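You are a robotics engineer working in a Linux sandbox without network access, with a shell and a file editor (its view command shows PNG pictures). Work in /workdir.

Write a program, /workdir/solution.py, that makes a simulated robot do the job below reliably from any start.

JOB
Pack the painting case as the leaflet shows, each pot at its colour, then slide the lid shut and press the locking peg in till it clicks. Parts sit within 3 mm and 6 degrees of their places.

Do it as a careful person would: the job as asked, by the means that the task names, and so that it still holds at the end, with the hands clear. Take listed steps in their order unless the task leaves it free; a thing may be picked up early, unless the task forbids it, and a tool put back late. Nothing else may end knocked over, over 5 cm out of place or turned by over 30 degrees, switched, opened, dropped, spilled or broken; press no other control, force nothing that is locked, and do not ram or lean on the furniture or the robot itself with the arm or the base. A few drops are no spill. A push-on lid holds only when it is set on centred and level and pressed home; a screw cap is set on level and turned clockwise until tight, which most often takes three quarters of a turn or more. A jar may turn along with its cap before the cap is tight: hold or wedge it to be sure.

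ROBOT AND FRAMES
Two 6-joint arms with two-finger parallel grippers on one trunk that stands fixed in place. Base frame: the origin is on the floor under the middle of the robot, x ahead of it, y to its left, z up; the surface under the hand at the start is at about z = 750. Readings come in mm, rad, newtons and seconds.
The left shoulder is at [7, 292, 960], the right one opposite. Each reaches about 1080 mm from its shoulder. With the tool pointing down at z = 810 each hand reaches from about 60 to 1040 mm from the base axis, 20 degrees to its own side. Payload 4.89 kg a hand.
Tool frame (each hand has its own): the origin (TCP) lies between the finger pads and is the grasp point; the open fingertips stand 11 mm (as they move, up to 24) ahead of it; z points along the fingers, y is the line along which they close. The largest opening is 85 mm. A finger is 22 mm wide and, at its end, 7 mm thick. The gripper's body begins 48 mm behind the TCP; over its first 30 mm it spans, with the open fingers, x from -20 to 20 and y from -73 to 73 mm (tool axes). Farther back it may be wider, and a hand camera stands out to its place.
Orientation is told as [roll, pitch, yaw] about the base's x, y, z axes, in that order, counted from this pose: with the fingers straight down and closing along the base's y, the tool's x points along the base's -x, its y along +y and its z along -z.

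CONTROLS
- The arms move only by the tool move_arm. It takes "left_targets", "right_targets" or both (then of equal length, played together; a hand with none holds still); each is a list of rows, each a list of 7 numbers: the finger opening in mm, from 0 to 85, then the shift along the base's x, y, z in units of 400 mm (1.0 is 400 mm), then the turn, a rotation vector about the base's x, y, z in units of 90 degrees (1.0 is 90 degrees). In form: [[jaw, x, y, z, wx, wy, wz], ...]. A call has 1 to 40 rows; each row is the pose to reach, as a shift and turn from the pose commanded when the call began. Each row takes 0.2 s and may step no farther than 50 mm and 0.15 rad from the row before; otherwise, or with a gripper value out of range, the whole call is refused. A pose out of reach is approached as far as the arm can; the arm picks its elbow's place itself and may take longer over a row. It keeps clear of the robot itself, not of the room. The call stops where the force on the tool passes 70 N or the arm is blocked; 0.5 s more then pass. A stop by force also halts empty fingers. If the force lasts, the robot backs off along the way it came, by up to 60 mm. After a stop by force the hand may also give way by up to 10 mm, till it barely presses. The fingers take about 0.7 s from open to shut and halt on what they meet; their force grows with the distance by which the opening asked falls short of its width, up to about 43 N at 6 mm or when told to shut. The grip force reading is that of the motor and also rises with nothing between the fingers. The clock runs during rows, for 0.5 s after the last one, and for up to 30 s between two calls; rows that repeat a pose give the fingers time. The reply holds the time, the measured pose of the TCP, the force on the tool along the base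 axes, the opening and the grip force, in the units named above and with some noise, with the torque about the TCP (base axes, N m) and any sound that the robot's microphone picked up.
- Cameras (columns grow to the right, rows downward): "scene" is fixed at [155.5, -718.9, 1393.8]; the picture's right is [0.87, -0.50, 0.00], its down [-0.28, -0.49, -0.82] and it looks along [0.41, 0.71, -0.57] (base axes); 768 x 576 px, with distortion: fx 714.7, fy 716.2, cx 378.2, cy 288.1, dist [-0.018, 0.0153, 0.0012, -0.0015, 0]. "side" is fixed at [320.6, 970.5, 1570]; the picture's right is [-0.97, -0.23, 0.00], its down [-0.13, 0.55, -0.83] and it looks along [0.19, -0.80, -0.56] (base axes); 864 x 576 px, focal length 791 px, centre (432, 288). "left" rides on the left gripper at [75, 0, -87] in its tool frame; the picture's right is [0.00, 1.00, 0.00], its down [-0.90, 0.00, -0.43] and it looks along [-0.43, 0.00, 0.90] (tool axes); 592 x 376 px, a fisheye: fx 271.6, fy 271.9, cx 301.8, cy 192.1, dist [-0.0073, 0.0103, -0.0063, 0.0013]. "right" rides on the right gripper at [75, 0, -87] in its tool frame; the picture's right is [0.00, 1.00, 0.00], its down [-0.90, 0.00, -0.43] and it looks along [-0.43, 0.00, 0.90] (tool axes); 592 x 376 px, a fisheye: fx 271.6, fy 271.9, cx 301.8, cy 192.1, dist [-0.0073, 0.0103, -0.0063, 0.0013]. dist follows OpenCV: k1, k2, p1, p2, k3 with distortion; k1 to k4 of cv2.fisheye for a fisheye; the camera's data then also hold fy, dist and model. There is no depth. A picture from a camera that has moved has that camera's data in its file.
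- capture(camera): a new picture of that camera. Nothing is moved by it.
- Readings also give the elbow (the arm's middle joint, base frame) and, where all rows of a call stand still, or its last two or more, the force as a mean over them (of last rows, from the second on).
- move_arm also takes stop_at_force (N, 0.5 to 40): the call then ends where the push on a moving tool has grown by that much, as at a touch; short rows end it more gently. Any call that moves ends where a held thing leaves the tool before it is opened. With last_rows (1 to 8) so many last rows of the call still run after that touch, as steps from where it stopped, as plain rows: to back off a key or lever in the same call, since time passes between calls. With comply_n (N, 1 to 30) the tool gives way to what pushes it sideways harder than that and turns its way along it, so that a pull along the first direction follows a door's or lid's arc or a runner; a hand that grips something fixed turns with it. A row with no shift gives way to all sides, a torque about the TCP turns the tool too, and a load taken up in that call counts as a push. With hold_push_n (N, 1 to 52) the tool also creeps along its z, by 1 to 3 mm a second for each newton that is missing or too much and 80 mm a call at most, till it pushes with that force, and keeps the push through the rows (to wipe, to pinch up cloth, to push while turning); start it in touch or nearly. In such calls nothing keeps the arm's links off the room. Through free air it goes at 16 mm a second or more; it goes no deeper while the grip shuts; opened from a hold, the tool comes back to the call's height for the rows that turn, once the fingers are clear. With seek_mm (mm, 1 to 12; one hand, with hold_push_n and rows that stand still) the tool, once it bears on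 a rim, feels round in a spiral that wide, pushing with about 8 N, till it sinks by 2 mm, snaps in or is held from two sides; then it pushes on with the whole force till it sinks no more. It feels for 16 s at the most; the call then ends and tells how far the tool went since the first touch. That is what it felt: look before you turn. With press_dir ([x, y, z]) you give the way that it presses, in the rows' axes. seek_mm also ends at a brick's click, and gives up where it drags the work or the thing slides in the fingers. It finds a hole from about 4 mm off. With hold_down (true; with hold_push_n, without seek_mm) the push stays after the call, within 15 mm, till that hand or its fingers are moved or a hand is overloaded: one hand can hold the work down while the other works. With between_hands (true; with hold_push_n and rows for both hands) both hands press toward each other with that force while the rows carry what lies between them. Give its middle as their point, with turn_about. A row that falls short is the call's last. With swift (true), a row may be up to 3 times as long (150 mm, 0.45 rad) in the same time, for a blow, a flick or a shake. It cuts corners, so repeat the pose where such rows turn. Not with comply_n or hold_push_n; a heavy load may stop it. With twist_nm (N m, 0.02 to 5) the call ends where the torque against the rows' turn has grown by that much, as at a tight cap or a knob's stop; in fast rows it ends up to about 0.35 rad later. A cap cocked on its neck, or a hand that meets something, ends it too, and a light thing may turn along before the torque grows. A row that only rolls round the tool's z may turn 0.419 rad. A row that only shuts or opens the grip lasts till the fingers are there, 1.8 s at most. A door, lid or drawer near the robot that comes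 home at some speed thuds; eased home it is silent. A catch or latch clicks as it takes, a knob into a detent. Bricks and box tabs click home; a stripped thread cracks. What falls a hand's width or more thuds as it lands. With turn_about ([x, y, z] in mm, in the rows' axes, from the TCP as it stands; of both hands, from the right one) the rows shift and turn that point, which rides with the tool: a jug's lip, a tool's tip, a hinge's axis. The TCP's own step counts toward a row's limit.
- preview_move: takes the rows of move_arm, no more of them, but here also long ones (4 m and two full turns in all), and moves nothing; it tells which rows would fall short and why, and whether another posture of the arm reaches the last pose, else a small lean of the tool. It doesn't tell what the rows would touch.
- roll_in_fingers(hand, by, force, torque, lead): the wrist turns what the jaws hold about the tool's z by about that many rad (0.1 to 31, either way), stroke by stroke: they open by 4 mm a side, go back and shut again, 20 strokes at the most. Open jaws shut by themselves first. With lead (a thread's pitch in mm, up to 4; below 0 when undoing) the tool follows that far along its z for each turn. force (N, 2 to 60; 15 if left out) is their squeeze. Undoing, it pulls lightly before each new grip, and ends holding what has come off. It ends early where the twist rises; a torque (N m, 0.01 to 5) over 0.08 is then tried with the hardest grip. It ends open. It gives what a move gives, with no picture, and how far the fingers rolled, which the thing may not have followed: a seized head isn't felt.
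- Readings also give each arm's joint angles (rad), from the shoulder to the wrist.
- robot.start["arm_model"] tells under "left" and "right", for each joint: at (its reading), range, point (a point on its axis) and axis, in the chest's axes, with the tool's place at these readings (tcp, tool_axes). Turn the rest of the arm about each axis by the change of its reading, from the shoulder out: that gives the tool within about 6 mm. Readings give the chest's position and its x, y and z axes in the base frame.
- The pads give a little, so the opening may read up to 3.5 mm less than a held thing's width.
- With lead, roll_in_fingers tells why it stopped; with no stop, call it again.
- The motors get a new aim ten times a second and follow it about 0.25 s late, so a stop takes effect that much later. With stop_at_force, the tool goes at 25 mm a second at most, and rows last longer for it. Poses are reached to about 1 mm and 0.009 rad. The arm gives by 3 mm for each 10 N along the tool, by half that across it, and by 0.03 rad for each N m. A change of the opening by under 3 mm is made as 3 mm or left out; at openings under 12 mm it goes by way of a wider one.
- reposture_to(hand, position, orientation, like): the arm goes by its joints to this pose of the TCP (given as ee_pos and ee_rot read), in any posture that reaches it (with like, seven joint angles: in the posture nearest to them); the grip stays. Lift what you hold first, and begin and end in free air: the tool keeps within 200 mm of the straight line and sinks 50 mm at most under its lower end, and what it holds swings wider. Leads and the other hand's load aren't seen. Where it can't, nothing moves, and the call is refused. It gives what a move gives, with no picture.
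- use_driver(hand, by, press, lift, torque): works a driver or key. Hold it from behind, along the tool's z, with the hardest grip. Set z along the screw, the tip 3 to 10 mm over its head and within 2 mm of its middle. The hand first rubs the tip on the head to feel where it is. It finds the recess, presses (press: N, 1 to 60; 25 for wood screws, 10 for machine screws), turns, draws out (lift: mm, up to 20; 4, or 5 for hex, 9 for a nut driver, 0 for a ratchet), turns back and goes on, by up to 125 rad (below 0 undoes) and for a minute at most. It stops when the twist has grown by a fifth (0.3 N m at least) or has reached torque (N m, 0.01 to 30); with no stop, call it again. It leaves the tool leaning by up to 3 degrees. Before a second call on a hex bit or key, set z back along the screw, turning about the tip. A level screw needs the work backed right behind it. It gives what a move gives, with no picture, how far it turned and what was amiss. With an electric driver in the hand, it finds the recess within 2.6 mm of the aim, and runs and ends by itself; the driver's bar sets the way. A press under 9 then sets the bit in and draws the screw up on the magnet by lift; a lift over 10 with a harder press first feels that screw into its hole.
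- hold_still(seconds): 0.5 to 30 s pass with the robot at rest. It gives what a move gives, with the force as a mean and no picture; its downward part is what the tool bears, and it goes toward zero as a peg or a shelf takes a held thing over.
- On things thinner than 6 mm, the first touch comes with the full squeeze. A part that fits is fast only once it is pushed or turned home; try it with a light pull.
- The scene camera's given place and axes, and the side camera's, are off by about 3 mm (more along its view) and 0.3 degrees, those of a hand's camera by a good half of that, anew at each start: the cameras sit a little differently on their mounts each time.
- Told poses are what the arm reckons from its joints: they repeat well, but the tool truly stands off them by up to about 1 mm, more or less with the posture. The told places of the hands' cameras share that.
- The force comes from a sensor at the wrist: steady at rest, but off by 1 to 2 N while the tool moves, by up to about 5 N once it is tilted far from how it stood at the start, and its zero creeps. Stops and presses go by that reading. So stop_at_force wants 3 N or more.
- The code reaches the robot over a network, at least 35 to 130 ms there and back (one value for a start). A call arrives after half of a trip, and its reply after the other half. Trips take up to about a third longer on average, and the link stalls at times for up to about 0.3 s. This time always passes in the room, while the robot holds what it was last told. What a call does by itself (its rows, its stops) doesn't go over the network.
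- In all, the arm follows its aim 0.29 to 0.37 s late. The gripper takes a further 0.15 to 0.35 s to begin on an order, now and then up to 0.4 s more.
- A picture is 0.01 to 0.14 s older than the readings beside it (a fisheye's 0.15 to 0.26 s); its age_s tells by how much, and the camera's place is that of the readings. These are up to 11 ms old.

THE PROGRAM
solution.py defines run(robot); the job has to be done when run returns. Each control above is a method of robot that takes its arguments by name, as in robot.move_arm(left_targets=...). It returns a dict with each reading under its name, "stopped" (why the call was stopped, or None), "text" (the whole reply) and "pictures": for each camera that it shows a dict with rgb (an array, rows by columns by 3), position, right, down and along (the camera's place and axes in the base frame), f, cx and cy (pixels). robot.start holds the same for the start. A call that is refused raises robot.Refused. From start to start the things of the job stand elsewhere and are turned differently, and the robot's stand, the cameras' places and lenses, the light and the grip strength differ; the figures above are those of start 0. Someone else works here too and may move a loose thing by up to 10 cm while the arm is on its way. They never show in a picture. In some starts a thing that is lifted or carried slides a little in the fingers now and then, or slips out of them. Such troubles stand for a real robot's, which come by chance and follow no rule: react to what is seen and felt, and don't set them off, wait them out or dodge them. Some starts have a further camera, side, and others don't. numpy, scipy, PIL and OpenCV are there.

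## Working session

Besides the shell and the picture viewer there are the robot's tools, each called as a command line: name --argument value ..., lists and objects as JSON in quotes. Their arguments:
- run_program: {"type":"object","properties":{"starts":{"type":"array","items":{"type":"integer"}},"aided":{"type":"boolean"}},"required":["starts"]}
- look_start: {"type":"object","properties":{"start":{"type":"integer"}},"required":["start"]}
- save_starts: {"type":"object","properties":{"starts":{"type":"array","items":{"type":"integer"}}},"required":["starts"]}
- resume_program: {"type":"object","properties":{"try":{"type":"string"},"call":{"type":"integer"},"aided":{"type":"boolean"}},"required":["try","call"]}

Start 0 reads:
clock: 0.0
left_ee_pos: [556.0, 70.5, 1077.7]
left_ee_rot: [0.0, 0.0, 0.0]
left_force: [0.0, 0.0, 0.0]
left_torque: [0.0, 0.0, 0.0]
left_width: 85.1
left_finger_force: 0.1
left_joint angles: [0.391, 0.246, 0.0, 1.459, 1.705, 1.571, 0.391]
left_elbow: [152.9, 374.1, 1371.9]
right_ee_pos: [658.1, -377.6, 1051.3]
right_ee_rot: [-0.002, 0.0, 0.002]
right_force: [0.0, 0.0, 0.0]
right_torque: [0.0, 0.0, 0.0]
right_width: 85.1
right_finger_force: 0.1
right_joint angles: [-0.154, 0.239, 0.0, 1.536, 1.777, 1.573, -0.155]
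right_elbow: [161.0, -428.0, 1373.0]
chest position: [-0.1, -0.2, 959.9]
chest axes: [[1.0, 0.0004, 0.0], [-0.0004, 1.0, 0.0], [0.0, 0.0, 1.0]]
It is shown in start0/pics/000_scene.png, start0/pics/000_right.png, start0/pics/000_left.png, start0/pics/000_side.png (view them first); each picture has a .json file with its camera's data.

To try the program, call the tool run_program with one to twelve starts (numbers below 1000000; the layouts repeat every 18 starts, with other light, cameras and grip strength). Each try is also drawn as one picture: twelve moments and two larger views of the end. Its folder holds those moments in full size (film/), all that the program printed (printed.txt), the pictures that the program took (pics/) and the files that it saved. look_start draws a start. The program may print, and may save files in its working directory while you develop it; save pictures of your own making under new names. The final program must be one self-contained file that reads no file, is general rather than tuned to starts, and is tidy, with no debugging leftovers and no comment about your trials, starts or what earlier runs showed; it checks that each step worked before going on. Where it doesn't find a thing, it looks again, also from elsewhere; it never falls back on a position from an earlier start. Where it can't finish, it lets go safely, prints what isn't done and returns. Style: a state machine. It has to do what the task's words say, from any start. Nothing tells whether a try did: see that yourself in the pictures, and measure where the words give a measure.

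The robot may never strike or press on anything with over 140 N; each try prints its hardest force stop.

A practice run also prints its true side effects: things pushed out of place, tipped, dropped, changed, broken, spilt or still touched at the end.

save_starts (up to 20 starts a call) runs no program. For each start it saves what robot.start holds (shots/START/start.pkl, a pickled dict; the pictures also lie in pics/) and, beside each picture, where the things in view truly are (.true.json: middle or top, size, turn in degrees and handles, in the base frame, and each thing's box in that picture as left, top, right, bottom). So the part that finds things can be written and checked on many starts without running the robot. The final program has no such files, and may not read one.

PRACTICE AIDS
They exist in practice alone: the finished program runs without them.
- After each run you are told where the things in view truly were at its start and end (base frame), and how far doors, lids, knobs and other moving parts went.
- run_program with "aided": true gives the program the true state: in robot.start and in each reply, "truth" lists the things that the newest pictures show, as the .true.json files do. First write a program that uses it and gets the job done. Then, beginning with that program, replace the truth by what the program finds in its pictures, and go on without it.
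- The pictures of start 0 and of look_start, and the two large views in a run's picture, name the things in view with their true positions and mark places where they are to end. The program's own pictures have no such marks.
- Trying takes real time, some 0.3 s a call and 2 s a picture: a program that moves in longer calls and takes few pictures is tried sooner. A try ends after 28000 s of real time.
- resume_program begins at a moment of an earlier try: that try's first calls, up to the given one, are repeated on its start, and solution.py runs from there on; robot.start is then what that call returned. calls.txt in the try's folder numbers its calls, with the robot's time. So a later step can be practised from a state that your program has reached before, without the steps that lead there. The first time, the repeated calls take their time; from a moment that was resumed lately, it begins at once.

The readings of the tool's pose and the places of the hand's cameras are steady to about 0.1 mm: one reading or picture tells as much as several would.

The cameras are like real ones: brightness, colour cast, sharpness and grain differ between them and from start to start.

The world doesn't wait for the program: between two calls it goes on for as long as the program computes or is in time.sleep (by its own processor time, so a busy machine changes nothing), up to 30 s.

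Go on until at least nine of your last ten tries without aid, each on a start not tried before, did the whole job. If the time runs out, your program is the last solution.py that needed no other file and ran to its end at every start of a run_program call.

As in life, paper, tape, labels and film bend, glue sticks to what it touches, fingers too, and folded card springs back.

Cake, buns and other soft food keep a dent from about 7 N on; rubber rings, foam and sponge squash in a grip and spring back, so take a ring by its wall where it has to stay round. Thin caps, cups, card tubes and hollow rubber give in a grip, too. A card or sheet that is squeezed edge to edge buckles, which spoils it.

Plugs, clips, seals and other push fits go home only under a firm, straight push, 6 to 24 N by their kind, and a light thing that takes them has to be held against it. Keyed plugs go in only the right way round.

```bash
cd /workdir && ls -laR . | head -50 && cat start0/pics/*.json; nproc; free -g; python3 -V; python3 -c "import cv2, scipy, numpy; print(cv2.__version__, scipy.__version__, numpy.__version__)"
```

```text
.:
total 16
drwxr-xr-x  4 agent agent 4096 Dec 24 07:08 .
drwxr-xr-x 22 root  root  4096 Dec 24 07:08 ..
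drwxr-xr-x  2 agent agent 4096 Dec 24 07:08 pics
drwxr-xr-x  3 agent agent 4096 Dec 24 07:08 start0

./pics:
total 8
drwxr-xr-x 2 agent agent 4096 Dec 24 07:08 .
drwxr-xr-x 4 agent agent 4096 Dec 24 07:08 ..

./start0:
total 12
drwxr-xr-x 3 agent agent 4096 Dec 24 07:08 .
drwxr-xr-x 4 agent agent 4096 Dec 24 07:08 ..
drwxr-xr-x 2 agent agent 4096 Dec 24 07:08 pics

./start0/pics:
total 2000
drwxr-xr-x 2 agent agent   4096 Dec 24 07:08 .
drwxr-xr-x 3 agent agent   4096 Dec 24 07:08 ..
-rw-r--r-- 1 agent agent    271 Jan  1  1970 000_left.json
-rw-r--r-- 1 agent agent 358497 Jan  1  1970 000_left.png
-rw-r--r-- 1 agent agent    272 Jan  1  1970 000_right.json
-rw-r--r-- 1 agent agent 353834 Jan  1  1970 000_right.png
-rw-r--r-- 1 agent agent    275 Jan  1  1970 000_scene.json
-rw-r--r-- 1 agent agent 610684 Jan  1  1970 000_scene.png
-rw-r--r-- 1 agent agent    197 Jan  1  1970 000_side.json
-rw-r--r-- 1 agent agent 689425 Jan  1  1970 000_side.png
{"position": [480.6, 70.8, 1165.3], "right": [-0.0004, 1.0, -0.0007], "down": [0.9026, 0.0006, 0.4306], "along": [0.4306, -0.0004, -0.9026], "f": 271.6, "cx": 301.8, "cy": 192.1, "fy": 271.9, "dist": [-0.0073, 0.0103, -0.0063, 0.0013], "model": "fisheye", "age_s": 0.184}{"position": [582.2, -377.2, 1139.7], "right": [-0.0012, 1.0, -0.0024], "down": [0.9026, 0.002, 0.4304], "along": [0.4304, -0.0016, -0.9026], "f": 271.6, "cx": 301.8, "cy": 192.1, "fy": 271.9, "dist": [-0.0073, 0.0103, -0.0063, 0.0013], "model": "fisheye", "age_s": 0.171}{"position": [155.5, -718.9, 1393.8], "right": [0.8679, -0.4967, 0.0], "down": [-0.2818, -0.4923, -0.8235], "along": [0.4091, 0.7148, -0.5672], "f": 714.7, "cx": 378.2, "cy": 288.1, "fy": 716.2, "dist": [-0.018, 0.0153, 0.0012, -0.0015, 0], "model": "radial", "age_s": 0.049}{"position": [320.6, 970.5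, 1570.0], "right": [-0.9721, -0.2348, 0.0], "down": [-0.1324, 0.5482, -0.8258], "along": [0.1939, -0.8027, -0.5639], "f": 791.3, "cx": 432.0, "cy": 288.0, "age_s": 0.041}2
               total        used        free      shared  buff/cache   available
Mem:               3           0           3           0           0           3
Swap:              0           0           0
Python 3.13.15
4.12.0 1.16.1 2.3.5
```

View /workdir/start0/pics/000_scene.png

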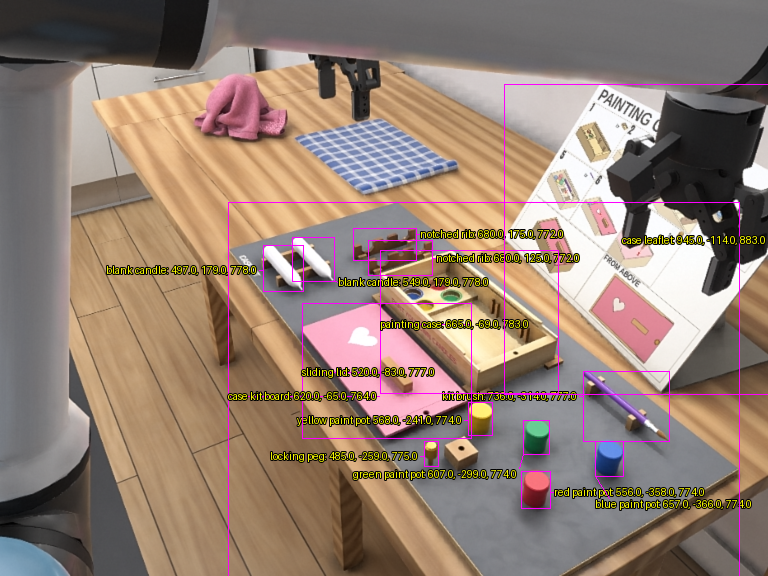

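View /workdir/start0/pics/000_right.png

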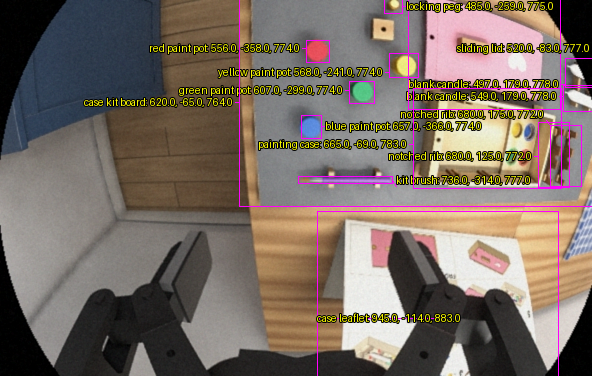

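View /workdir/start0/pics/000_left.png

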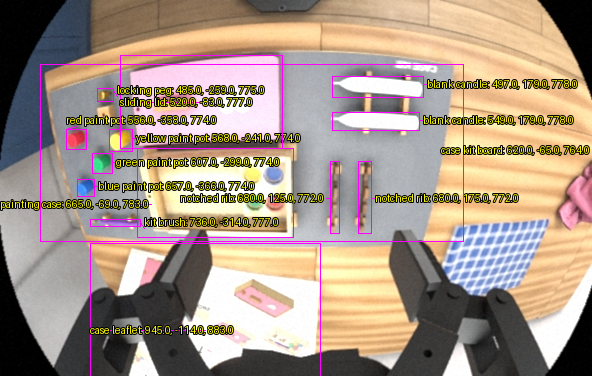

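View /workdir/start0/pics/000_side.png

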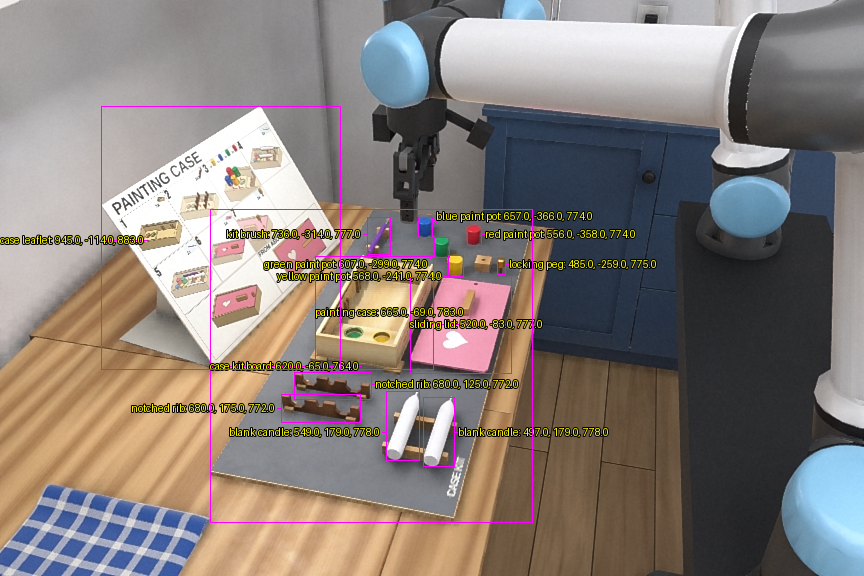

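save_starts --starts '[0,1,2,3,4,5,6,7,8,9,10,11,12,13,14,15,16,17]'

```text
shots/0: start.pkl, pics/000_scene.true.json, pics/000_right.true.json, pics/000_left.true.json, pics/000_side.true.json
shots/1: start.pkl, pics/000_scene.true.json, pics/000_right.true.json, pics/000_left.true.json, pics/000_side.true.json
shots/2: start.pkl, pics/000_scene.true.json, pics/000_right.true.json, pics/000_left.true.json, pics/000_side.true.json
shots/3: start.pkl, pics/000_scene.true.json, pics/000_right.true.json, pics/000_left.true.json, pics/000_side.true.json
shots/4: start.pkl, pics/000_scene.true.json, pics/000_right.true.json, pics/000_left.true.json, pics/000_side.true.json
shots/5: start.pkl, pics/000_scene.true.json, pics/000_right.true.json, pics/000_left.true.json, pics/000_side.true.json
shots/6: start.pkl, pics/000_scene.true.json, pics/000_right.true.json, pics/000_left.true.json, pics/000_side.true.json
shots/7: start.pkl, pics/000_scene.true.json, pics/000_right.true.json, pics/000_left.true.json, pics/000_side.true.json
shots/8: start.pkl, pics/000_scene.true.json, pics/000_right.true.json, pics/000_left.true.json, pics/000_side.true.json
shots/9: start.pkl, pics/000_scene.true.json, pics/000_right.true.json, pics/000_left.true.json, pics/000_side.true.json
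shots/10: start.pkl, pics/000_scene.true.json, pics/000_right.true.json, pics/000_left.true.json, pics/000_side.true.json
shots/11: start.pkl, pics/000_scene.true.json, pics/000_right.true.json, pics/000_left.true.json, pics/000_side.true.json
shots/12: start.pkl, pics/000_scene.true.json, pics/000_right.true.json, pics/000_left.true.json, pics/000_side.true.json
shots/13: start.pkl, pics/000_scene.true.json, pics/000_right.true.json, pics/000_left.true.json, pics/000_side.true.json
shots/14: start.pkl, pics/000_scene.true.json, pics/000_right.true.json, pics/000_left.true.json, pics/000_side.true.json
shots/15: start.pkl, pics/000_scene.true.json, pics/000_right.true.json, pics/000_left.true.json, pics/000_side.true.json
shots/16: start.pkl, pics/000_scene.true.json, pics/000_right.true.json, pics/000_left.true.json, pics/000_side.true.json
shots/17: start.pkl, pics/000_scene.true.json, pics/000_right.true.json, pics/000_left.true.json, pics/000_side.true.json
```

```bash
cd /workdir && ls -R shots/0 shots/1; cat shots/0/pics/000_scene.true.json; echo; python3 -c "
import pickle
d=pickle.load(open('shots/0/start.pkl','rb'))
for k,v in d.items():
    if k=='pictures':
        for c,p in v.items(): print(c,{a:(b if a!='rgb' else b.shape) for a,b in p.items()})
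    else: print(k,repr(v))
"
```

```text
shots/0:
pics
start.pkl

shots/0/pics:
000_left.json
000_left.png
000_left.true.json
000_right.json
000_right.png
000_right.true.json
000_scene.json
000_scene.png
000_scene.true.json
000_side.json
000_side.png
000_side.true.json

shots/1:
pics
start.pkl

shots/1/pics:
000_left.json
000_left.png
000_left.true.json
000_right.json
000_right.png
000_right.true.json
000_scene.json
000_scene.png
000_scene.true.json
000_side.json
000_side.png
000_side.true.json
{"time_s": 0.0, "things": [{"name": "notched rib", "centre": [680.0, 125.0, 772.0], "size": [6.0, 119.0, 26.0], "yaw": -90.0, "tilt": 0, "foot_top_z": [759.0, 785.0], "box": [368, 240, 432, 275]}, {"name": "notched rib", "centre": [680.0, 175.0, 772.0], "size": [6.0, 119.0, 26.0], "yaw": -90.0, "tilt": 0, "foot_top_z": [759.0, 785.0], "box": [353, 228, 416, 260]}, {"name": "blank candle", "centre": [497.0, 179.0, 778.0], "size": [22.0, 22.0, 132.0], "yaw": 0.0, "tilt": 90, "foot_top_z": [766.0, 790.0], "box": [263, 245, 303, 291]}, {"name": "blank candle", "centre": [549.0, 179.0, 778.0], "size": [22.0, 22.0, 132.0], "yaw": 0.0, "tilt": 90, "foot_top_z": [766.0, 790.0], "box": [292, 237, 334, 281]}, {"name": "kit brush", "centre": [736.0, -314.0, 777.0], "size": [9.0, 9.0, 138.0], "yaw": -180.0, "tilt": 90, "foot_top_z": [773.0, 782.0], "box": [583, 371, 669, 441]}, {"name": "red paint pot", "centre": [556.0, -358.0, 774.0], "size": [28.0, 28.0, 31.0], "yaw": 57.0, "tilt": 0, "foot_top_z": [759.0, 790.0], "box": [521, 471, 550, 508]}, {"name": "green paint pot", "centre": [607.0, -299.0, 774.0], "size": [28.0, 28.0, 31.0], "yaw": 102.0, "tilt": 0, "foot_top_z": [759.0, 790.0], "box": [523, 420, 549, 454]}, {"name": "blue paint pot", "centre": [657.0, -366.0, 774.0], "size": [28.0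, 28.0, 31.0], "yaw": 55.0, "tilt": 0, "foot_top_z": [759.0, 790.0], "box": [595, 441, 623, 476]}, {"name": "yellow paint pot", "centre": [568.0, -241.0, 774.0], "size": [28.0, 28.0, 31.0], "yaw": -89.0, "tilt": 0, "foot_top_z": [759.0, 790.0], "box": [468, 402, 492, 435]}, {"name": "sliding lid", "centre": [520.0, -83.0, 777.0], "size": [242.0, 125.0, 20.0], "yaw": -90.0, "tilt": 0, "foot_top_z": [767.0, 787.0], "box": [302, 303, 471, 438]}, {"name": "locking peg", "centre": [485.0, -259.0, 775.0], "size": [15.0, 15.0, 32.0], "yaw": 177.0, "tilt": 0, "foot_top_z": [759.0, 791.0], "box": [424, 441, 438, 466]}, {"name": "painting case", "centre": [665.0, -69.0, 783.0], "size": [248.0, 132.0, 48.0], "yaw": -90.0, "tilt": 0, "foot_top_z": [759.0, 807.0], "box": [380, 250, 558, 393]}, {"name": "case kit board", "centre": [620.0, -65.0, 764.0], "size": [760.0, 340.0, 29.0], "yaw": -90.0, "tilt": 0, "foot_top_z": [750.0, 779.0], "box": [228, 202, 739, 586]}, {"name": "case leaflet", "centre": [945.0, -114.0, 883.0], "size": [420.0, 193.0, 265.0], "yaw": -99.0, "tilt": 0, "foot_top_z": [750.0, 1015.0], "box": [504, 84, 772, 394]}]}
stopped None
text 'clock: 0.0\nleft_ee_pos: [556.0, 70.5, 1077.7]\nleft_ee_rot: [0.0, 0.0, 0.0]\nleft_force: [0.0, 0.0, 0.0]\nleft_torque: [0.0, 0.0, 0.0]\nleft_width: 85.1\nleft_finger_force: 0.1\nleft_joint angles: [0.391, 0.246, 0.0, 1.459, 1.705, 1.571, 0.391]\nleft_elbow: [152.9, 374.1, 1371.9]\nright_ee_pos: [658.1, -377.6, 1051.3]\nright_ee_rot: [-0.002, 0.0, 0.002]\nright_force: [0.0, 0.0, 0.0]\nright_torque: [0.0, 0.0, 0.0]\nright_width: 85.1\nright_finger_force: 0.1\nright_joint angles: [-0.154, 0.239, 0.0, 1.536, 1.777, 1.573, -0.155]\nright_elbow: [161.0, -428.0, 1373.0]\nchest position: [-0.1, -0.2, 959.9]\nchest axes: [[1.0, 0.0004, 0.0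], [-0.0004, 1.0, 0.0], [0.0, 0.0, 1.0]]'
clock 0.0
left_ee_pos [556.0, 70.5, 1077.7]
left_ee_rot [0.0, 0.0, 0.0]
left_force [0.0, 0.0, 0.0]
left_torque [0.0, 0.0, 0.0]
left_width 85.1
left_finger_force 0.1
left_joint angles [0.391, 0.246, 0.0, 1.459, 1.705, 1.571, 0.391]
left_elbow [152.9, 374.1, 1371.9]
right_ee_pos [658.1, -377.6, 1051.3]
right_ee_rot [-0.002, 0.0, 0.002]
right_force [0.0, 0.0, 0.0]
right_torque [0.0, 0.0, 0.0]
right_width 85.1
right_finger_force 0.1
right_joint angles [-0.154, 0.239, 0.0, 1.536, 1.777, 1.573, -0.155]
right_elbow [161.0, -428.0, 1373.0]
chest position [-0.1, -0.2, 959.9]
chest axes [[1.0, 0.0004, 0.0], [-0.0004, 1.0, 0.0], [0.0, 0.0, 1.0]]
scene {'position': array([ 155.5, -718.9, 1393.8]), 'right': array([ 0.8679, -0.4967,  0.    ]), 'down': array([-0.2818, -0.4923, -0.8235]), 'along': array([ 0.4091,  0.7148, -0.5672]), 'f': 714.7, 'cx': 378.2, 'cy': 288.1, 'fy': 716.2, 'dist': array([-0.018 ,  0.0153,  0.0012, -0.0015,  0.    ]), 'model': 'radial', 'age_s': 0.049, 'rgb': (576, 768, 3)}
right {'position': array([ 582.2, -377.2, 1139.7]), 'right': array([-0.0012,  1.    , -0.0024]), 'down': array([0.9026, 0.002 , 0.4304]), 'along': array([ 0.4304, -0.0016, -0.9026]), 'f': 271.6, 'cx': 301.8, 'cy': 192.1, 'fy': 271.9, 'dist': array([-0.0073,  0.0103, -0.0063,  0.0013]), 'model': 'fisheye', 'age_s': 0.171, 'rgb': (376, 592, 3)}
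left {'position': array([ 480.6,   70.8, 1165.3]), 'right': array([-4.e-04,  1.e+00, -7.e-04]), 'down': array([9.026e-01, 6.000e-04, 4.306e-01]), 'along': array([ 4.306e-01, -4.000e-04, -9.026e-01]), 'f': 271.6, 'cx': 301.8, 'cy': 192.1, 'fy': 271.9, 'dist': array([-0.0073,  0.0103, -0.0063,  0.0013]), 'model': 'fisheye', 'age_s': 0.184, 'rgb': (376, 592, 3)}
side {'position': array([ 320.6,  970.5, 1570. ]), 'right': array([-0.9721, -0.2348,  0.    ]), 'down': array([-0.1324,  0.5482, -0.8258]), 'along': array([ 0.1939, -0.8027, -0.5639]), 'f': 791.3, 'cx': 432.0, 'cy': 288.0, 'age_s': 0.041, 'rgb': (576, 864, 3)}
arm_model {'left': {'at': [0.3913, 0.24557, 0.0, 1.45944, 1.70571, 1.57062, 0.39165], 'range': [[-2.96706, 2.96706], [-1.65806, 1.95477], [0.0, 0.0], [0.03491, 2.86234], [-1.15192, 4.76475], [-2.96706, 2.96706], [-3.05433, 3.05433]], 'point': [[60.0, 420.0, 0.0], [7.4, 292.4, 0.0], [7.4, 292.4, 0.0], [152.8, 374.1, 412.3], [511.9, 226.0, 359.8], [463.5, 108.6, 359.8], [556.0, 70.4, 259.9]], 'axis': [[0.0, 0.0, -1.0], [0.3814, 0.9244, 0.0], [0.0, 0.0, 0.0], [0.3814, 0.9244, 0.0], [-0.3814, -0.9244, 0.0], [0.9244, -0.3814, 0.0006], [-0.0005, 0.0004, 1.0]], 'slides': [False, False, False, False, False, False, False], 'tcp': [556.1, 70.3, 117.8], 'tool_axes': [[-1.0, -0.0003, -0.0005], [-0.0003, 1.0, -0.0004], [0.0005, -0.0004, -1.0]]}, 'right': {'at': [-0.15394, 0.23894, 0.0, 1.53676, 1.77675, 1.57272, -0.15516], 'range': [[-2.96706, 2.96706], [-1.65806, 1.95477], [0.0, 0.0], [0.03491, 2.86234], [-1.15192, 4.76475], [-2.96706, 2.96706], [-3.05433, 3.05433]], 'point': [[60.0, -420.0, 0.0], [81.2, -283.6, 0.0], [81.2, -283.6, 0.0], [160.5, -428.5, 412.9], [539.7, -487.4, 333.1], [559.2, -361.9, 333.1], [658.1, -377.4, 233.2]], 'axis': [[0.0, 0.0, 1.0], [0.1534, 0.9882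, 0.0], [0.0, 0.0, 0.0], [0.1534, 0.9882, 0.0], [-0.1534, -0.9882, 0.0], [-0.9882, 0.1534, -0.0009], [0.0006, -0.0021, -1.0]], 'slides': [False, False, False, False, False, False, False], 'tcp': [658.2, -377.7, 91.2], 'tool_axes': [[-1.0, -0.0011, -0.0006], [-0.0011, 1.0, -0.0021], [0.0006, -0.0021, -1.0]]}}
```

```bash
cd /workdir && cat > tab.py <<'E'
import json,glob,pickle,sys
import numpy as np
for s in map(int,sys.argv[1:]):
    T={}
    for f in glob.glob(f'shots/{s}/pics/*.true.json'):
        for t in json.load(open(f))['things']:
            T[(t['name'],tuple(t['centre']))]=t
    d=pickle.load(open(f'shots/{s}/start.pkl','rb'))
    print('---',s,list(d['pictures']),d['left_ee_pos'],d['right_ee_pos'],d['left_ee_rot'],d['right_ee_rot'],d['chest position'],d['chest axes'][0], d['pictures']['scene']['position'])
    for k in sorted(T):
        t=T[k]; print('  ',t['name'],t['centre'],t['size'],t['yaw'],t['tilt'],t['foot_top_z'],{a:b for a,b in t.items() if a not in('name','centre','size','yaw','tilt','foot_top_z','box')})
E
python3 tab.py 0 1 2 3 4 5 6 7 8
```

```text
--- 0 ['scene', 'right', 'left', 'side'] [556.0, 70.5, 1077.7] [658.1, -377.6, 1051.3] [0.0, 0.0, 0.0] [-0.002, 0.0, 0.002] [-0.1, -0.2, 959.9] [1.0, 0.0004, 0.0] [ 155.5 -718.9 1393.8]
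   blank candle [497.0, 179.0, 778.0] [22.0, 22.0, 132.0] 0.0 90 [766.0, 790.0] {}
   blank candle [549.0, 179.0, 778.0] [22.0, 22.0, 132.0] 0.0 90 [766.0, 790.0] {}
   blue paint pot [657.0, -366.0, 774.0] [28.0, 28.0, 31.0] 55.0 0 [759.0, 790.0] {}
   case kit board [620.0, -65.0, 764.0] [760.0, 340.0, 29.0] -90.0 0 [750.0, 779.0] {}
   case leaflet [945.0, -114.0, 883.0] [420.0, 193.0, 265.0] -99.0 0 [750.0, 1015.0] {}
   green paint pot [607.0, -299.0, 774.0] [28.0, 28.0, 31.0] 102.0 0 [759.0, 790.0] {}
   kit brush [736.0, -314.0, 777.0] [9.0, 9.0, 138.0] -180.0 90 [773.0, 782.0] {}
   locking peg [485.0, -259.0, 775.0] [15.0, 15.0, 32.0] 177.0 0 [759.0, 791.0] {}
   notched rib [680.0, 125.0, 772.0] [6.0, 119.0, 26.0] -90.0 0 [759.0, 785.0] {}
   notched rib [680.0, 175.0, 772.0] [6.0, 119.0, 26.0] -90.0 0 [759.0, 785.0] {}
   painting case [665.0, -69.0, 783.0] [248.0, 132.0, 48.0] -90.0 0 [759.0, 807.0] {}
   red paint pot [556.0, -358.0, 774.0] [28.0, 28.0, 31.0] 57.0 0 [759.0, 790.0] {}
   sliding lid [520.0, -83.0, 777.0] [242.0, 125.0, 20.0] -90.0 0 [767.0, 787.0] {}
   yellow paint pot [568.0, -241.0, 774.0] [28.0, 28.0, 31.0] -89.0 0 [759.0, 790.0] {}
--- 1 ['scene', 'right', 'left', 'side'] [541.5, 145.1, 1055.7] [690.6, -365.9, 1016.9] [0.0, 0.0, 0.002] [-0.004, -0.002, 0.002] [-0.1, -0.0, 960.0] [1.0, 0.0004, 0.0] [  64.  -999.4 1608.6]
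   blank candle [397.0, 229.0, 778.0] [22.0, 22.0, 132.0] 0.0 90 [766.0, 790.0] {}
   blank candle [449.0, 229.0, 778.0] [22.0, 22.0, 132.0] 0.0 90 [766.0, 790.0] {}
   blue paint pot [550.0, -296.0, 774.0] [28.0, 28.0, 31.0] -38.0 0 [759.0, 790.0] {}
   case kit board [520.0, -15.0, 764.0] [760.0, 340.0, 29.0] -90.0 0 [750.0, 779.0] {}
   case leaflet [811.0, -94.0, 883.0] [420.0, 193.0, 265.0] -88.0 0 [750.0, 1015.0] {}
   green paint pot [545.0, -199.0, 774.0] [28.0, 28.0, 31.0] 111.0 0 [759.0, 790.0] {}
   kit brush [636.0, -264.0, 777.0] [9.0, 9.0, 138.0] -180.0 90 [773.0, 782.0] {}
   locking peg [365.0, -206.0, 775.0] [15.0, 15.0, 32.0] 57.0 0 [759.0, 791.0] {}
   notched rib [580.0, 175.0, 772.0] [6.0, 119.0, 26.0] -90.0 0 [759.0, 785.0] {}
   notched rib [580.0, 225.0, 772.0] [6.0, 119.0, 26.0] -90.0 0 [759.0, 785.0] {}
   painting case [565.0, -19.0, 783.0] [248.0, 132.0, 48.0] -90.0 0 [759.0, 807.0] {}
   red paint pot [458.0, -283.0, 774.0] [28.0, 28.0, 31.0] -175.0 0 [759.0, 790.0] {}
   sliding lid [389.0, 23.0, 777.0] [242.0, 125.0, 20.0] -84.0 0 [767.0, 787.0] {}
   yellow paint pot [432.0, -180.0, 774.0] [28.0, 28.0, 31.0] -107.0 0 [759.0, 790.0] {}
--- 2 ['scene', 'right', 'left', 'side'] [557.9, 54.9, 1079.9] [490.0, -436.6, 1052.8] [0.002, 0.0, 0.0] [0.0, 0.0, 0.001] [0.1, -0.1, 960.1] [1.0, 0.0004, 0.0] [ 703.2 -560.2 1617.7]
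   blank candle [397.0, 179.0, 778.0] [22.0, 22.0, 132.0] 0.0 90 [766.0, 790.0] {}
   blank candle [449.0, 179.0, 778.0] [22.0, 22.0, 132.0] 0.0 90 [766.0, 790.0] {}
   blue paint pot [585.0, -334.0, 774.0] [28.0, 28.0, 31.0] -12.0 0 [759.0, 790.0] {}
   case kit board [520.0, -65.0, 764.0] [760.0, 340.0, 29.0] -90.0 0 [750.0, 779.0] {}
   case leaflet [849.0, -52.0, 883.0] [420.0, 193.0, 265.0] -80.0 0 [750.0, 1015.0] {}
   green paint pot [597.0, -257.0, 774.0] [28.0, 28.0, 31.0] 46.0 0 [759.0, 790.0] {}
   kit brush [636.0, -314.0, 777.0] [9.0, 9.0, 138.0] -180.0 90 [773.0, 782.0] {}
   lantern hood [820.0, 150.0, 1435.0] [70.0, 70.0, 52.0] -90.0 0 [1409.0, 1461.0] {}
   locking peg [454.0, -316.0, 775.0] [15.0, 15.0, 32.0] 39.0 0 [759.0, 791.0] {}
   notched rib [580.0, 125.0, 772.0] [6.0, 119.0, 26.0] -90.0 0 [759.0, 785.0] {}
   notched rib [580.0, 175.0, 772.0] [6.0, 119.0, 26.0] -90.0 0 [759.0, 785.0] {}
   painting case [565.0, -69.0, 783.0] [248.0, 132.0, 48.0] -90.0 0 [759.0, 807.0] {}
   red paint pot [546.0, -410.0, 774.0] [28.0, 28.0, 31.0] 34.0 0 [759.0, 790.0] {}
   sliding lid [420.0, -83.0, 777.0] [242.0, 125.0, 20.0] -90.0 0 [767.0, 787.0] {}
   yellow paint pot [533.0, -291.0, 774.0] [28.0, 28.0, 31.0] 77.0 0 [759.0, 790.0] {}
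--- 3 ['scene', 'right', 'left', 'side'] [548.1, 114.4, 1024.9] [618.6, -399.0, 1007.3] [0.0, 0.0, -0.002] [0.0, 0.0, 0.0] [0.0, -0.0, 960.0] [1.0, 0.0, 0.0] [ 176.5 -438.5 1627.8]
   blank candle [547.0, 229.0, 778.0] [22.0, 22.0, 132.0] 0.0 90 [766.0, 790.0] {}
   blank candle [599.0, 229.0, 778.0] [22.0, 22.0, 132.0] 0.0 90 [766.0, 790.0] {}
   blue paint pot [715.0, -275.0, 774.0] [28.0, 28.0, 31.0] -90.0 0 [759.0, 790.0] {}
   case kit board [670.0, -15.0, 764.0] [760.0, 340.0, 29.0] -90.0 0 [750.0, 779.0] {}
   green paint pot [698.0, -180.0, 774.0] [28.0, 28.0, 31.0] 142.0 0 [759.0, 790.0] {}
   kit brush [785.0, -264.0, 777.0] [9.0, 9.0, 138.0] 180.0 90 [773.0, 782.0] {}
   locking peg [586.0, -186.0, 775.0] [15.0, 15.0, 32.0] 17.0 0 [759.0, 791.0] {}
   notched rib [730.0, 175.0, 772.0] [6.0, 119.0, 26.0] -90.0 0 [759.0, 785.0] {}
   notched rib [730.0, 225.0, 772.0] [6.0, 119.0, 26.0] -90.0 0 [759.0, 785.0] {}
   painting case [715.0, -19.0, 783.0] [248.0, 132.0, 48.0] -90.0 0 [759.0, 807.0] {}
   red paint pot [656.0, -291.0, 774.0] [28.0, 28.0, 31.0] 165.0 0 [759.0, 790.0] {}
   sliding lid [570.0, -33.0, 777.0] [242.0, 125.0, 20.0] -90.0 0 [767.0, 787.0] {}
   yellow paint pot [647.0, -246.0, 774.0] [28.0, 28.0, 31.0] 98.0 0 [759.0, 790.0] {}
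--- 4 ['scene', 'right', 'left', 'side'] [544.0, 134.4, 1098.0] [628.8, -448.4, 1045.7] [-0.002, 0.0, 0.0] [0.0, 0.0, 0.0] [0.2, 0.1, 959.9] [1.0, 0.0004, 0.0] [ 108.2 -681.3 1366.2]
   blank candle [547.0, 179.0, 778.0] [22.0, 22.0, 132.0] 0.0 90 [766.0, 790.0] {}
   blank candle [599.0, 179.0, 778.0] [22.0, 22.0, 132.0] 0.0 90 [766.0, 790.0] {}
   blue paint pot [719.0, -424.0, 774.0] [28.0, 28.0, 31.0] 149.0 0 [759.0, 790.0] {}
   case kit board [670.0, -65.0, 764.0] [760.0, 340.0, 29.0] -90.0 0 [750.0, 779.0] {}
   green paint pot [690.0, -241.0, 774.0] [28.0, 28.0, 31.0] 51.0 0 [759.0, 790.0] {}
   kit brush [786.0, -314.0, 777.0] [9.0, 9.0, 138.0] -180.0 90 [773.0, 782.0] {}
   locking peg [491.0, -289.0, 766.0] [15.0, 15.0, 32.0] -7.0 0 [750.0, 782.0] {}
   notched rib [730.0, 125.0, 772.0] [6.0, 119.0, 26.0] -90.0 0 [759.0, 785.0] {}
   notched rib [730.0, 175.0, 772.0] [6.0, 119.0, 26.0] -90.0 0 [759.0, 785.0] {}
   painting case [715.0, -69.0, 783.0] [248.0, 132.0, 48.0] -90.0 0 [759.0, 807.0] {}
   red paint pot [590.0, -327.0, 774.0] [28.0, 28.0, 31.0] -164.0 0 [759.0, 790.0] {}
   sliding lid [570.0, -83.0, 777.0] [242.0, 125.0, 20.0] -90.0 0 [767.0, 787.0] {}
   yellow paint pot [613.0, -238.0, 774.0] [28.0, 28.0, 31.0] 16.0 0 [759.0, 790.0] {}
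--- 5 ['scene', 'right', 'left', 'side'] [531.9, 176.7, 1007.3] [508.7, -235.2, 1098.6] [0.0, 0.002, 0.0] [0.0, 0.0, 0.0] [0.1, -0.0, 960.0] [1.0, 0.0, 0.0] [ 290.5 -725.  1412. ]
   blank candle [447.0, 229.0, 778.0] [22.0, 22.0, 132.0] 0.0 90 [766.0, 790.0] {}
   blank candle [499.0, 229.0, 778.0] [22.0, 22.0, 132.0] 0.0 90 [766.0, 790.0] {}
   blue paint pot [653.0, -304.0, 774.0] [28.0, 28.0, 31.0] 175.0 0 [759.0, 790.0] {}
   case kit board [570.0, -15.0, 764.0] [760.0, 340.0, 29.0] -90.0 0 [750.0, 779.0] {}
   case leaflet [889.0, -26.0, 883.0] [420.0, 193.0, 265.0] -88.0 0 [750.0, 1015.0] {}
   green paint pot [569.0, -174.0, 774.0] [28.0, 28.0, 31.0] -109.0 0 [759.0, 790.0] {}
   kit brush [685.0, -264.0, 777.0] [9.0, 9.0, 138.0] 180.0 90 [773.0, 782.0] {}
   locking peg [423.0, -212.0, 775.0] [15.0, 15.0, 32.0] -151.0 0 [759.0, 791.0] {}
   notched rib [630.0, 175.0, 772.0] [6.0, 119.0, 26.0] -90.0 0 [759.0, 785.0] {}
   notched rib [630.0, 225.0, 772.0] [6.0, 119.0, 26.0] -90.0 0 [759.0, 785.0] {}
   painting case [615.0, -19.0, 783.0] [248.0, 132.0, 48.0] -90.0 0 [759.0, 807.0] {}
   red paint pot [501.0, -353.0, 774.0] [28.0, 28.0, 31.0] -174.0 0 [759.0, 790.0] {}
   sliding lid [470.0, -33.0, 777.0] [242.0, 125.0, 20.0] -90.0 0 [767.0, 787.0] {}
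   yellow paint pot [491.0, -261.0, 774.0] [28.0, 28.0, 31.0] -134.0 0 [759.0, 790.0] {}
--- 6 ['scene', 'right', 'left', 'side'] [558.6, 47.7, 1024.0] [558.2, -504.3, 1093.8] [-0.002, -0.002, 0.002] [0.0, 0.0, 0.0] [-0.0, -0.1, 960.1] [1.0, 0.0004, 0.0] [ 123.9  557.9 1355.7]
   blank candle [347.0, 129.0, 778.0] [22.0, 22.0, 132.0] 0.0 90 [766.0, 790.0] {}
   blank candle [399.0, 129.0, 778.0] [22.0, 22.0, 132.0] 0.0 90 [766.0, 790.0] {}
   blue paint pot [552.0, -466.0, 774.0] [28.0, 28.0, 31.0] 115.0 0 [759.0, 790.0] {}
   case kit board [470.0, -115.0, 764.0] [760.0, 340.0, 29.0] -90.0 0 [750.0, 779.0] {}
   case leaflet [787.0, -69.0, 883.0] [420.0, 193.0, 265.0] -87.0 0 [750.0, 1015.0] {}
   green paint pot [524.0, -278.0, 774.0] [28.0, 28.0, 31.0] -177.0 0 [759.0, 790.0] {}
   kit brush [586.0, -364.0, 777.0] [9.0, 9.0, 138.0] -180.0 90 [773.0, 782.0] {}
   locking peg [327.0, -334.0, 775.0] [15.0, 15.0, 32.0] 25.0 0 [759.0, 791.0] {}
   notched rib [530.0, 75.0, 772.0] [6.0, 119.0, 26.0] -90.0 0 [759.0, 785.0] {}
   notched rib [530.0, 125.0, 772.0] [6.0, 119.0, 26.0] -90.0 0 [759.0, 785.0] {}
   painting case [515.0, -119.0, 783.0] [248.0, 132.0, 48.0] -90.0 0 [759.0, 807.0] {}
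   red paint pot [492.0, -371.0, 774.0] [28.0, 28.0, 31.0] 4.0 0 [759.0, 790.0] {}
   sliding lid [370.0, -133.0, 777.0] [242.0, 125.0, 20.0] -90.0 0 [767.0, 787.0] {}
   yellow paint pot [435.0, -322.0, 774.0] [28.0, 28.0, 31.0] -22.0 0 [759.0, 790.0] {}
--- 7 ['scene', 'right', 'left', 'side'] [582.0, 343.1, 1085.4] [519.7, -210.1, 1020.0] [0.0, 0.0, 0.0] [0.0, 0.0, 0.0] [-0.0, 0.1, 960.0] [1.0, 0.0, 0.0] [ 300.1  759.  1451.6]
   blank candle [447.0, 329.0, 778.0] [22.0, 22.0, 132.0] 0.0 90 [766.0, 790.0] {}
   blank candle [499.0, 329.0, 778.0] [22.0, 22.0, 132.0] 0.0 90 [766.0, 790.0] {}
   blue paint pot [607.0, -196.0, 774.0] [28.0, 28.0, 31.0] 42.0 0 [759.0, 790.0] {}
   case kit board [570.0, 85.0, 764.0] [760.0, 340.0, 29.0] -90.0 0 [750.0, 779.0] {}
   green paint pot [603.0, -82.0, 774.0] [28.0, 28.0, 31.0] 117.0 0 [759.0, 790.0] {}
   kit brush [685.0, -164.0, 777.0] [9.0, 9.0, 138.0] 180.0 90 [773.0, 782.0] {}
   locking peg [408.0, -163.0, 775.0] [15.0, 15.0, 32.0] 27.0 0 [759.0, 791.0] {}
   notched rib [630.0, 275.0, 772.0] [6.0, 119.0, 26.0] -90.0 0 [759.0, 785.0] {}
   notched rib [630.0, 325.0, 772.0] [6.0, 119.0, 26.0] -90.0 0 [759.0, 785.0] {}
   painting case [615.0, 81.0, 783.0] [248.0, 132.0, 48.0] -90.0 0 [759.0, 807.0] {}
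   red paint pot [567.0, -273.0, 774.0] [28.0, 28.0, 31.0] 31.0 0 [759.0, 790.0] {}
   sliding lid [470.0, 67.0, 777.0] [242.0, 125.0, 20.0] -90.0 0 [767.0, 787.0] {}
   yellow paint pot [528.0, -154.0, 774.0] [28.0, 28.0, 31.0] 107.0 0 [759.0, 790.0] {}
--- 8 ['scene', 'right', 'left', 'side'] [594.3, 189.7, 1093.8] [563.2, -245.0, 1083.5] [0.0, 0.0, 0.0] [0.0, 0.002, 0.0] [0.1, 0.1, 960.0] [1.0, 0.0, 0.0] [ 276.9  667.1 1484.5]
   blank candle [347.0, 279.0, 778.0] [22.0, 22.0, 132.0] 0.0 90 [766.0, 790.0] {}
   blank candle [399.0, 279.0, 778.0] [22.0, 22.0, 132.0] 0.0 90 [766.0, 790.0] {}
   blue paint pot [528.0, -287.0, 774.0] [28.0, 28.0, 31.0] 93.0 0 [759.0, 790.0] {}
   case kit board [470.0, 35.0, 764.0] [760.0, 340.0, 29.0] -90.0 0 [750.0, 779.0] {}
   case leaflet [785.0, 97.0, 883.0] [420.0, 193.0, 265.0] -88.0 0 [750.0, 1015.0] {}
   green paint pot [501.0, -131.0, 774.0] [28.0, 28.0, 31.0] -46.0 0 [759.0, 790.0] {}
   kit brush [585.0, -214.0, 777.0] [9.0, 9.0, 138.0] 180.0 90 [773.0, 782.0] {}
   locking peg [295.0, -176.0, 766.0] [15.0, 15.0, 32.0] 165.0 0 [750.0, 782.0] {}
   notched rib [530.0, 225.0, 772.0] [6.0, 119.0, 26.0] -90.0 0 [759.0, 785.0] {}
   notched rib [530.0, 275.0, 772.0] [6.0, 119.0, 26.0] -90.0 0 [759.0, 785.0] {}
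   painting case [515.0, 31.0, 783.0] [248.0, 132.0, 48.0] -90.0 0 [759.0, 807.0] {}
   red paint pot [392.0, -212.0, 774.0] [28.0, 28.0, 31.0] 134.0 0 [759.0, 790.0] {}
   sliding lid [370.0, 17.0, 777.0] [242.0, 125.0, 20.0] -90.0 0 [767.0, 787.0] {}
   yellow paint pot [396.0, -134.0, 774.0] [28.0, 28.0, 31.0] 80.0 0 [759.0, 790.0] {}
```

```bash
cd /workdir && python3 -c "
import pickle,cv2,numpy as np
ims=[]
for s in range(18):
    d=pickle.load(open(f'shots/{s}/start.pkl','rb'))
    im=d['pictures']['scene']['rgb'][:,:,::-1]
    im=cv2.resize(im,(512,384),interpolation=cv2.INTER_AREA).copy()
    cv2.putText(im,str(s),(5,25),0,1,(0,255,255),2)
    ims.append(im)
for k in range(2):
    cv2.imwrite(f'm{k}.png',np.vstack([np.hstack(ims[9*k+3*i:9*k+3*i+3]) for i in range(3)]))
"
```

```text
(no output)
```

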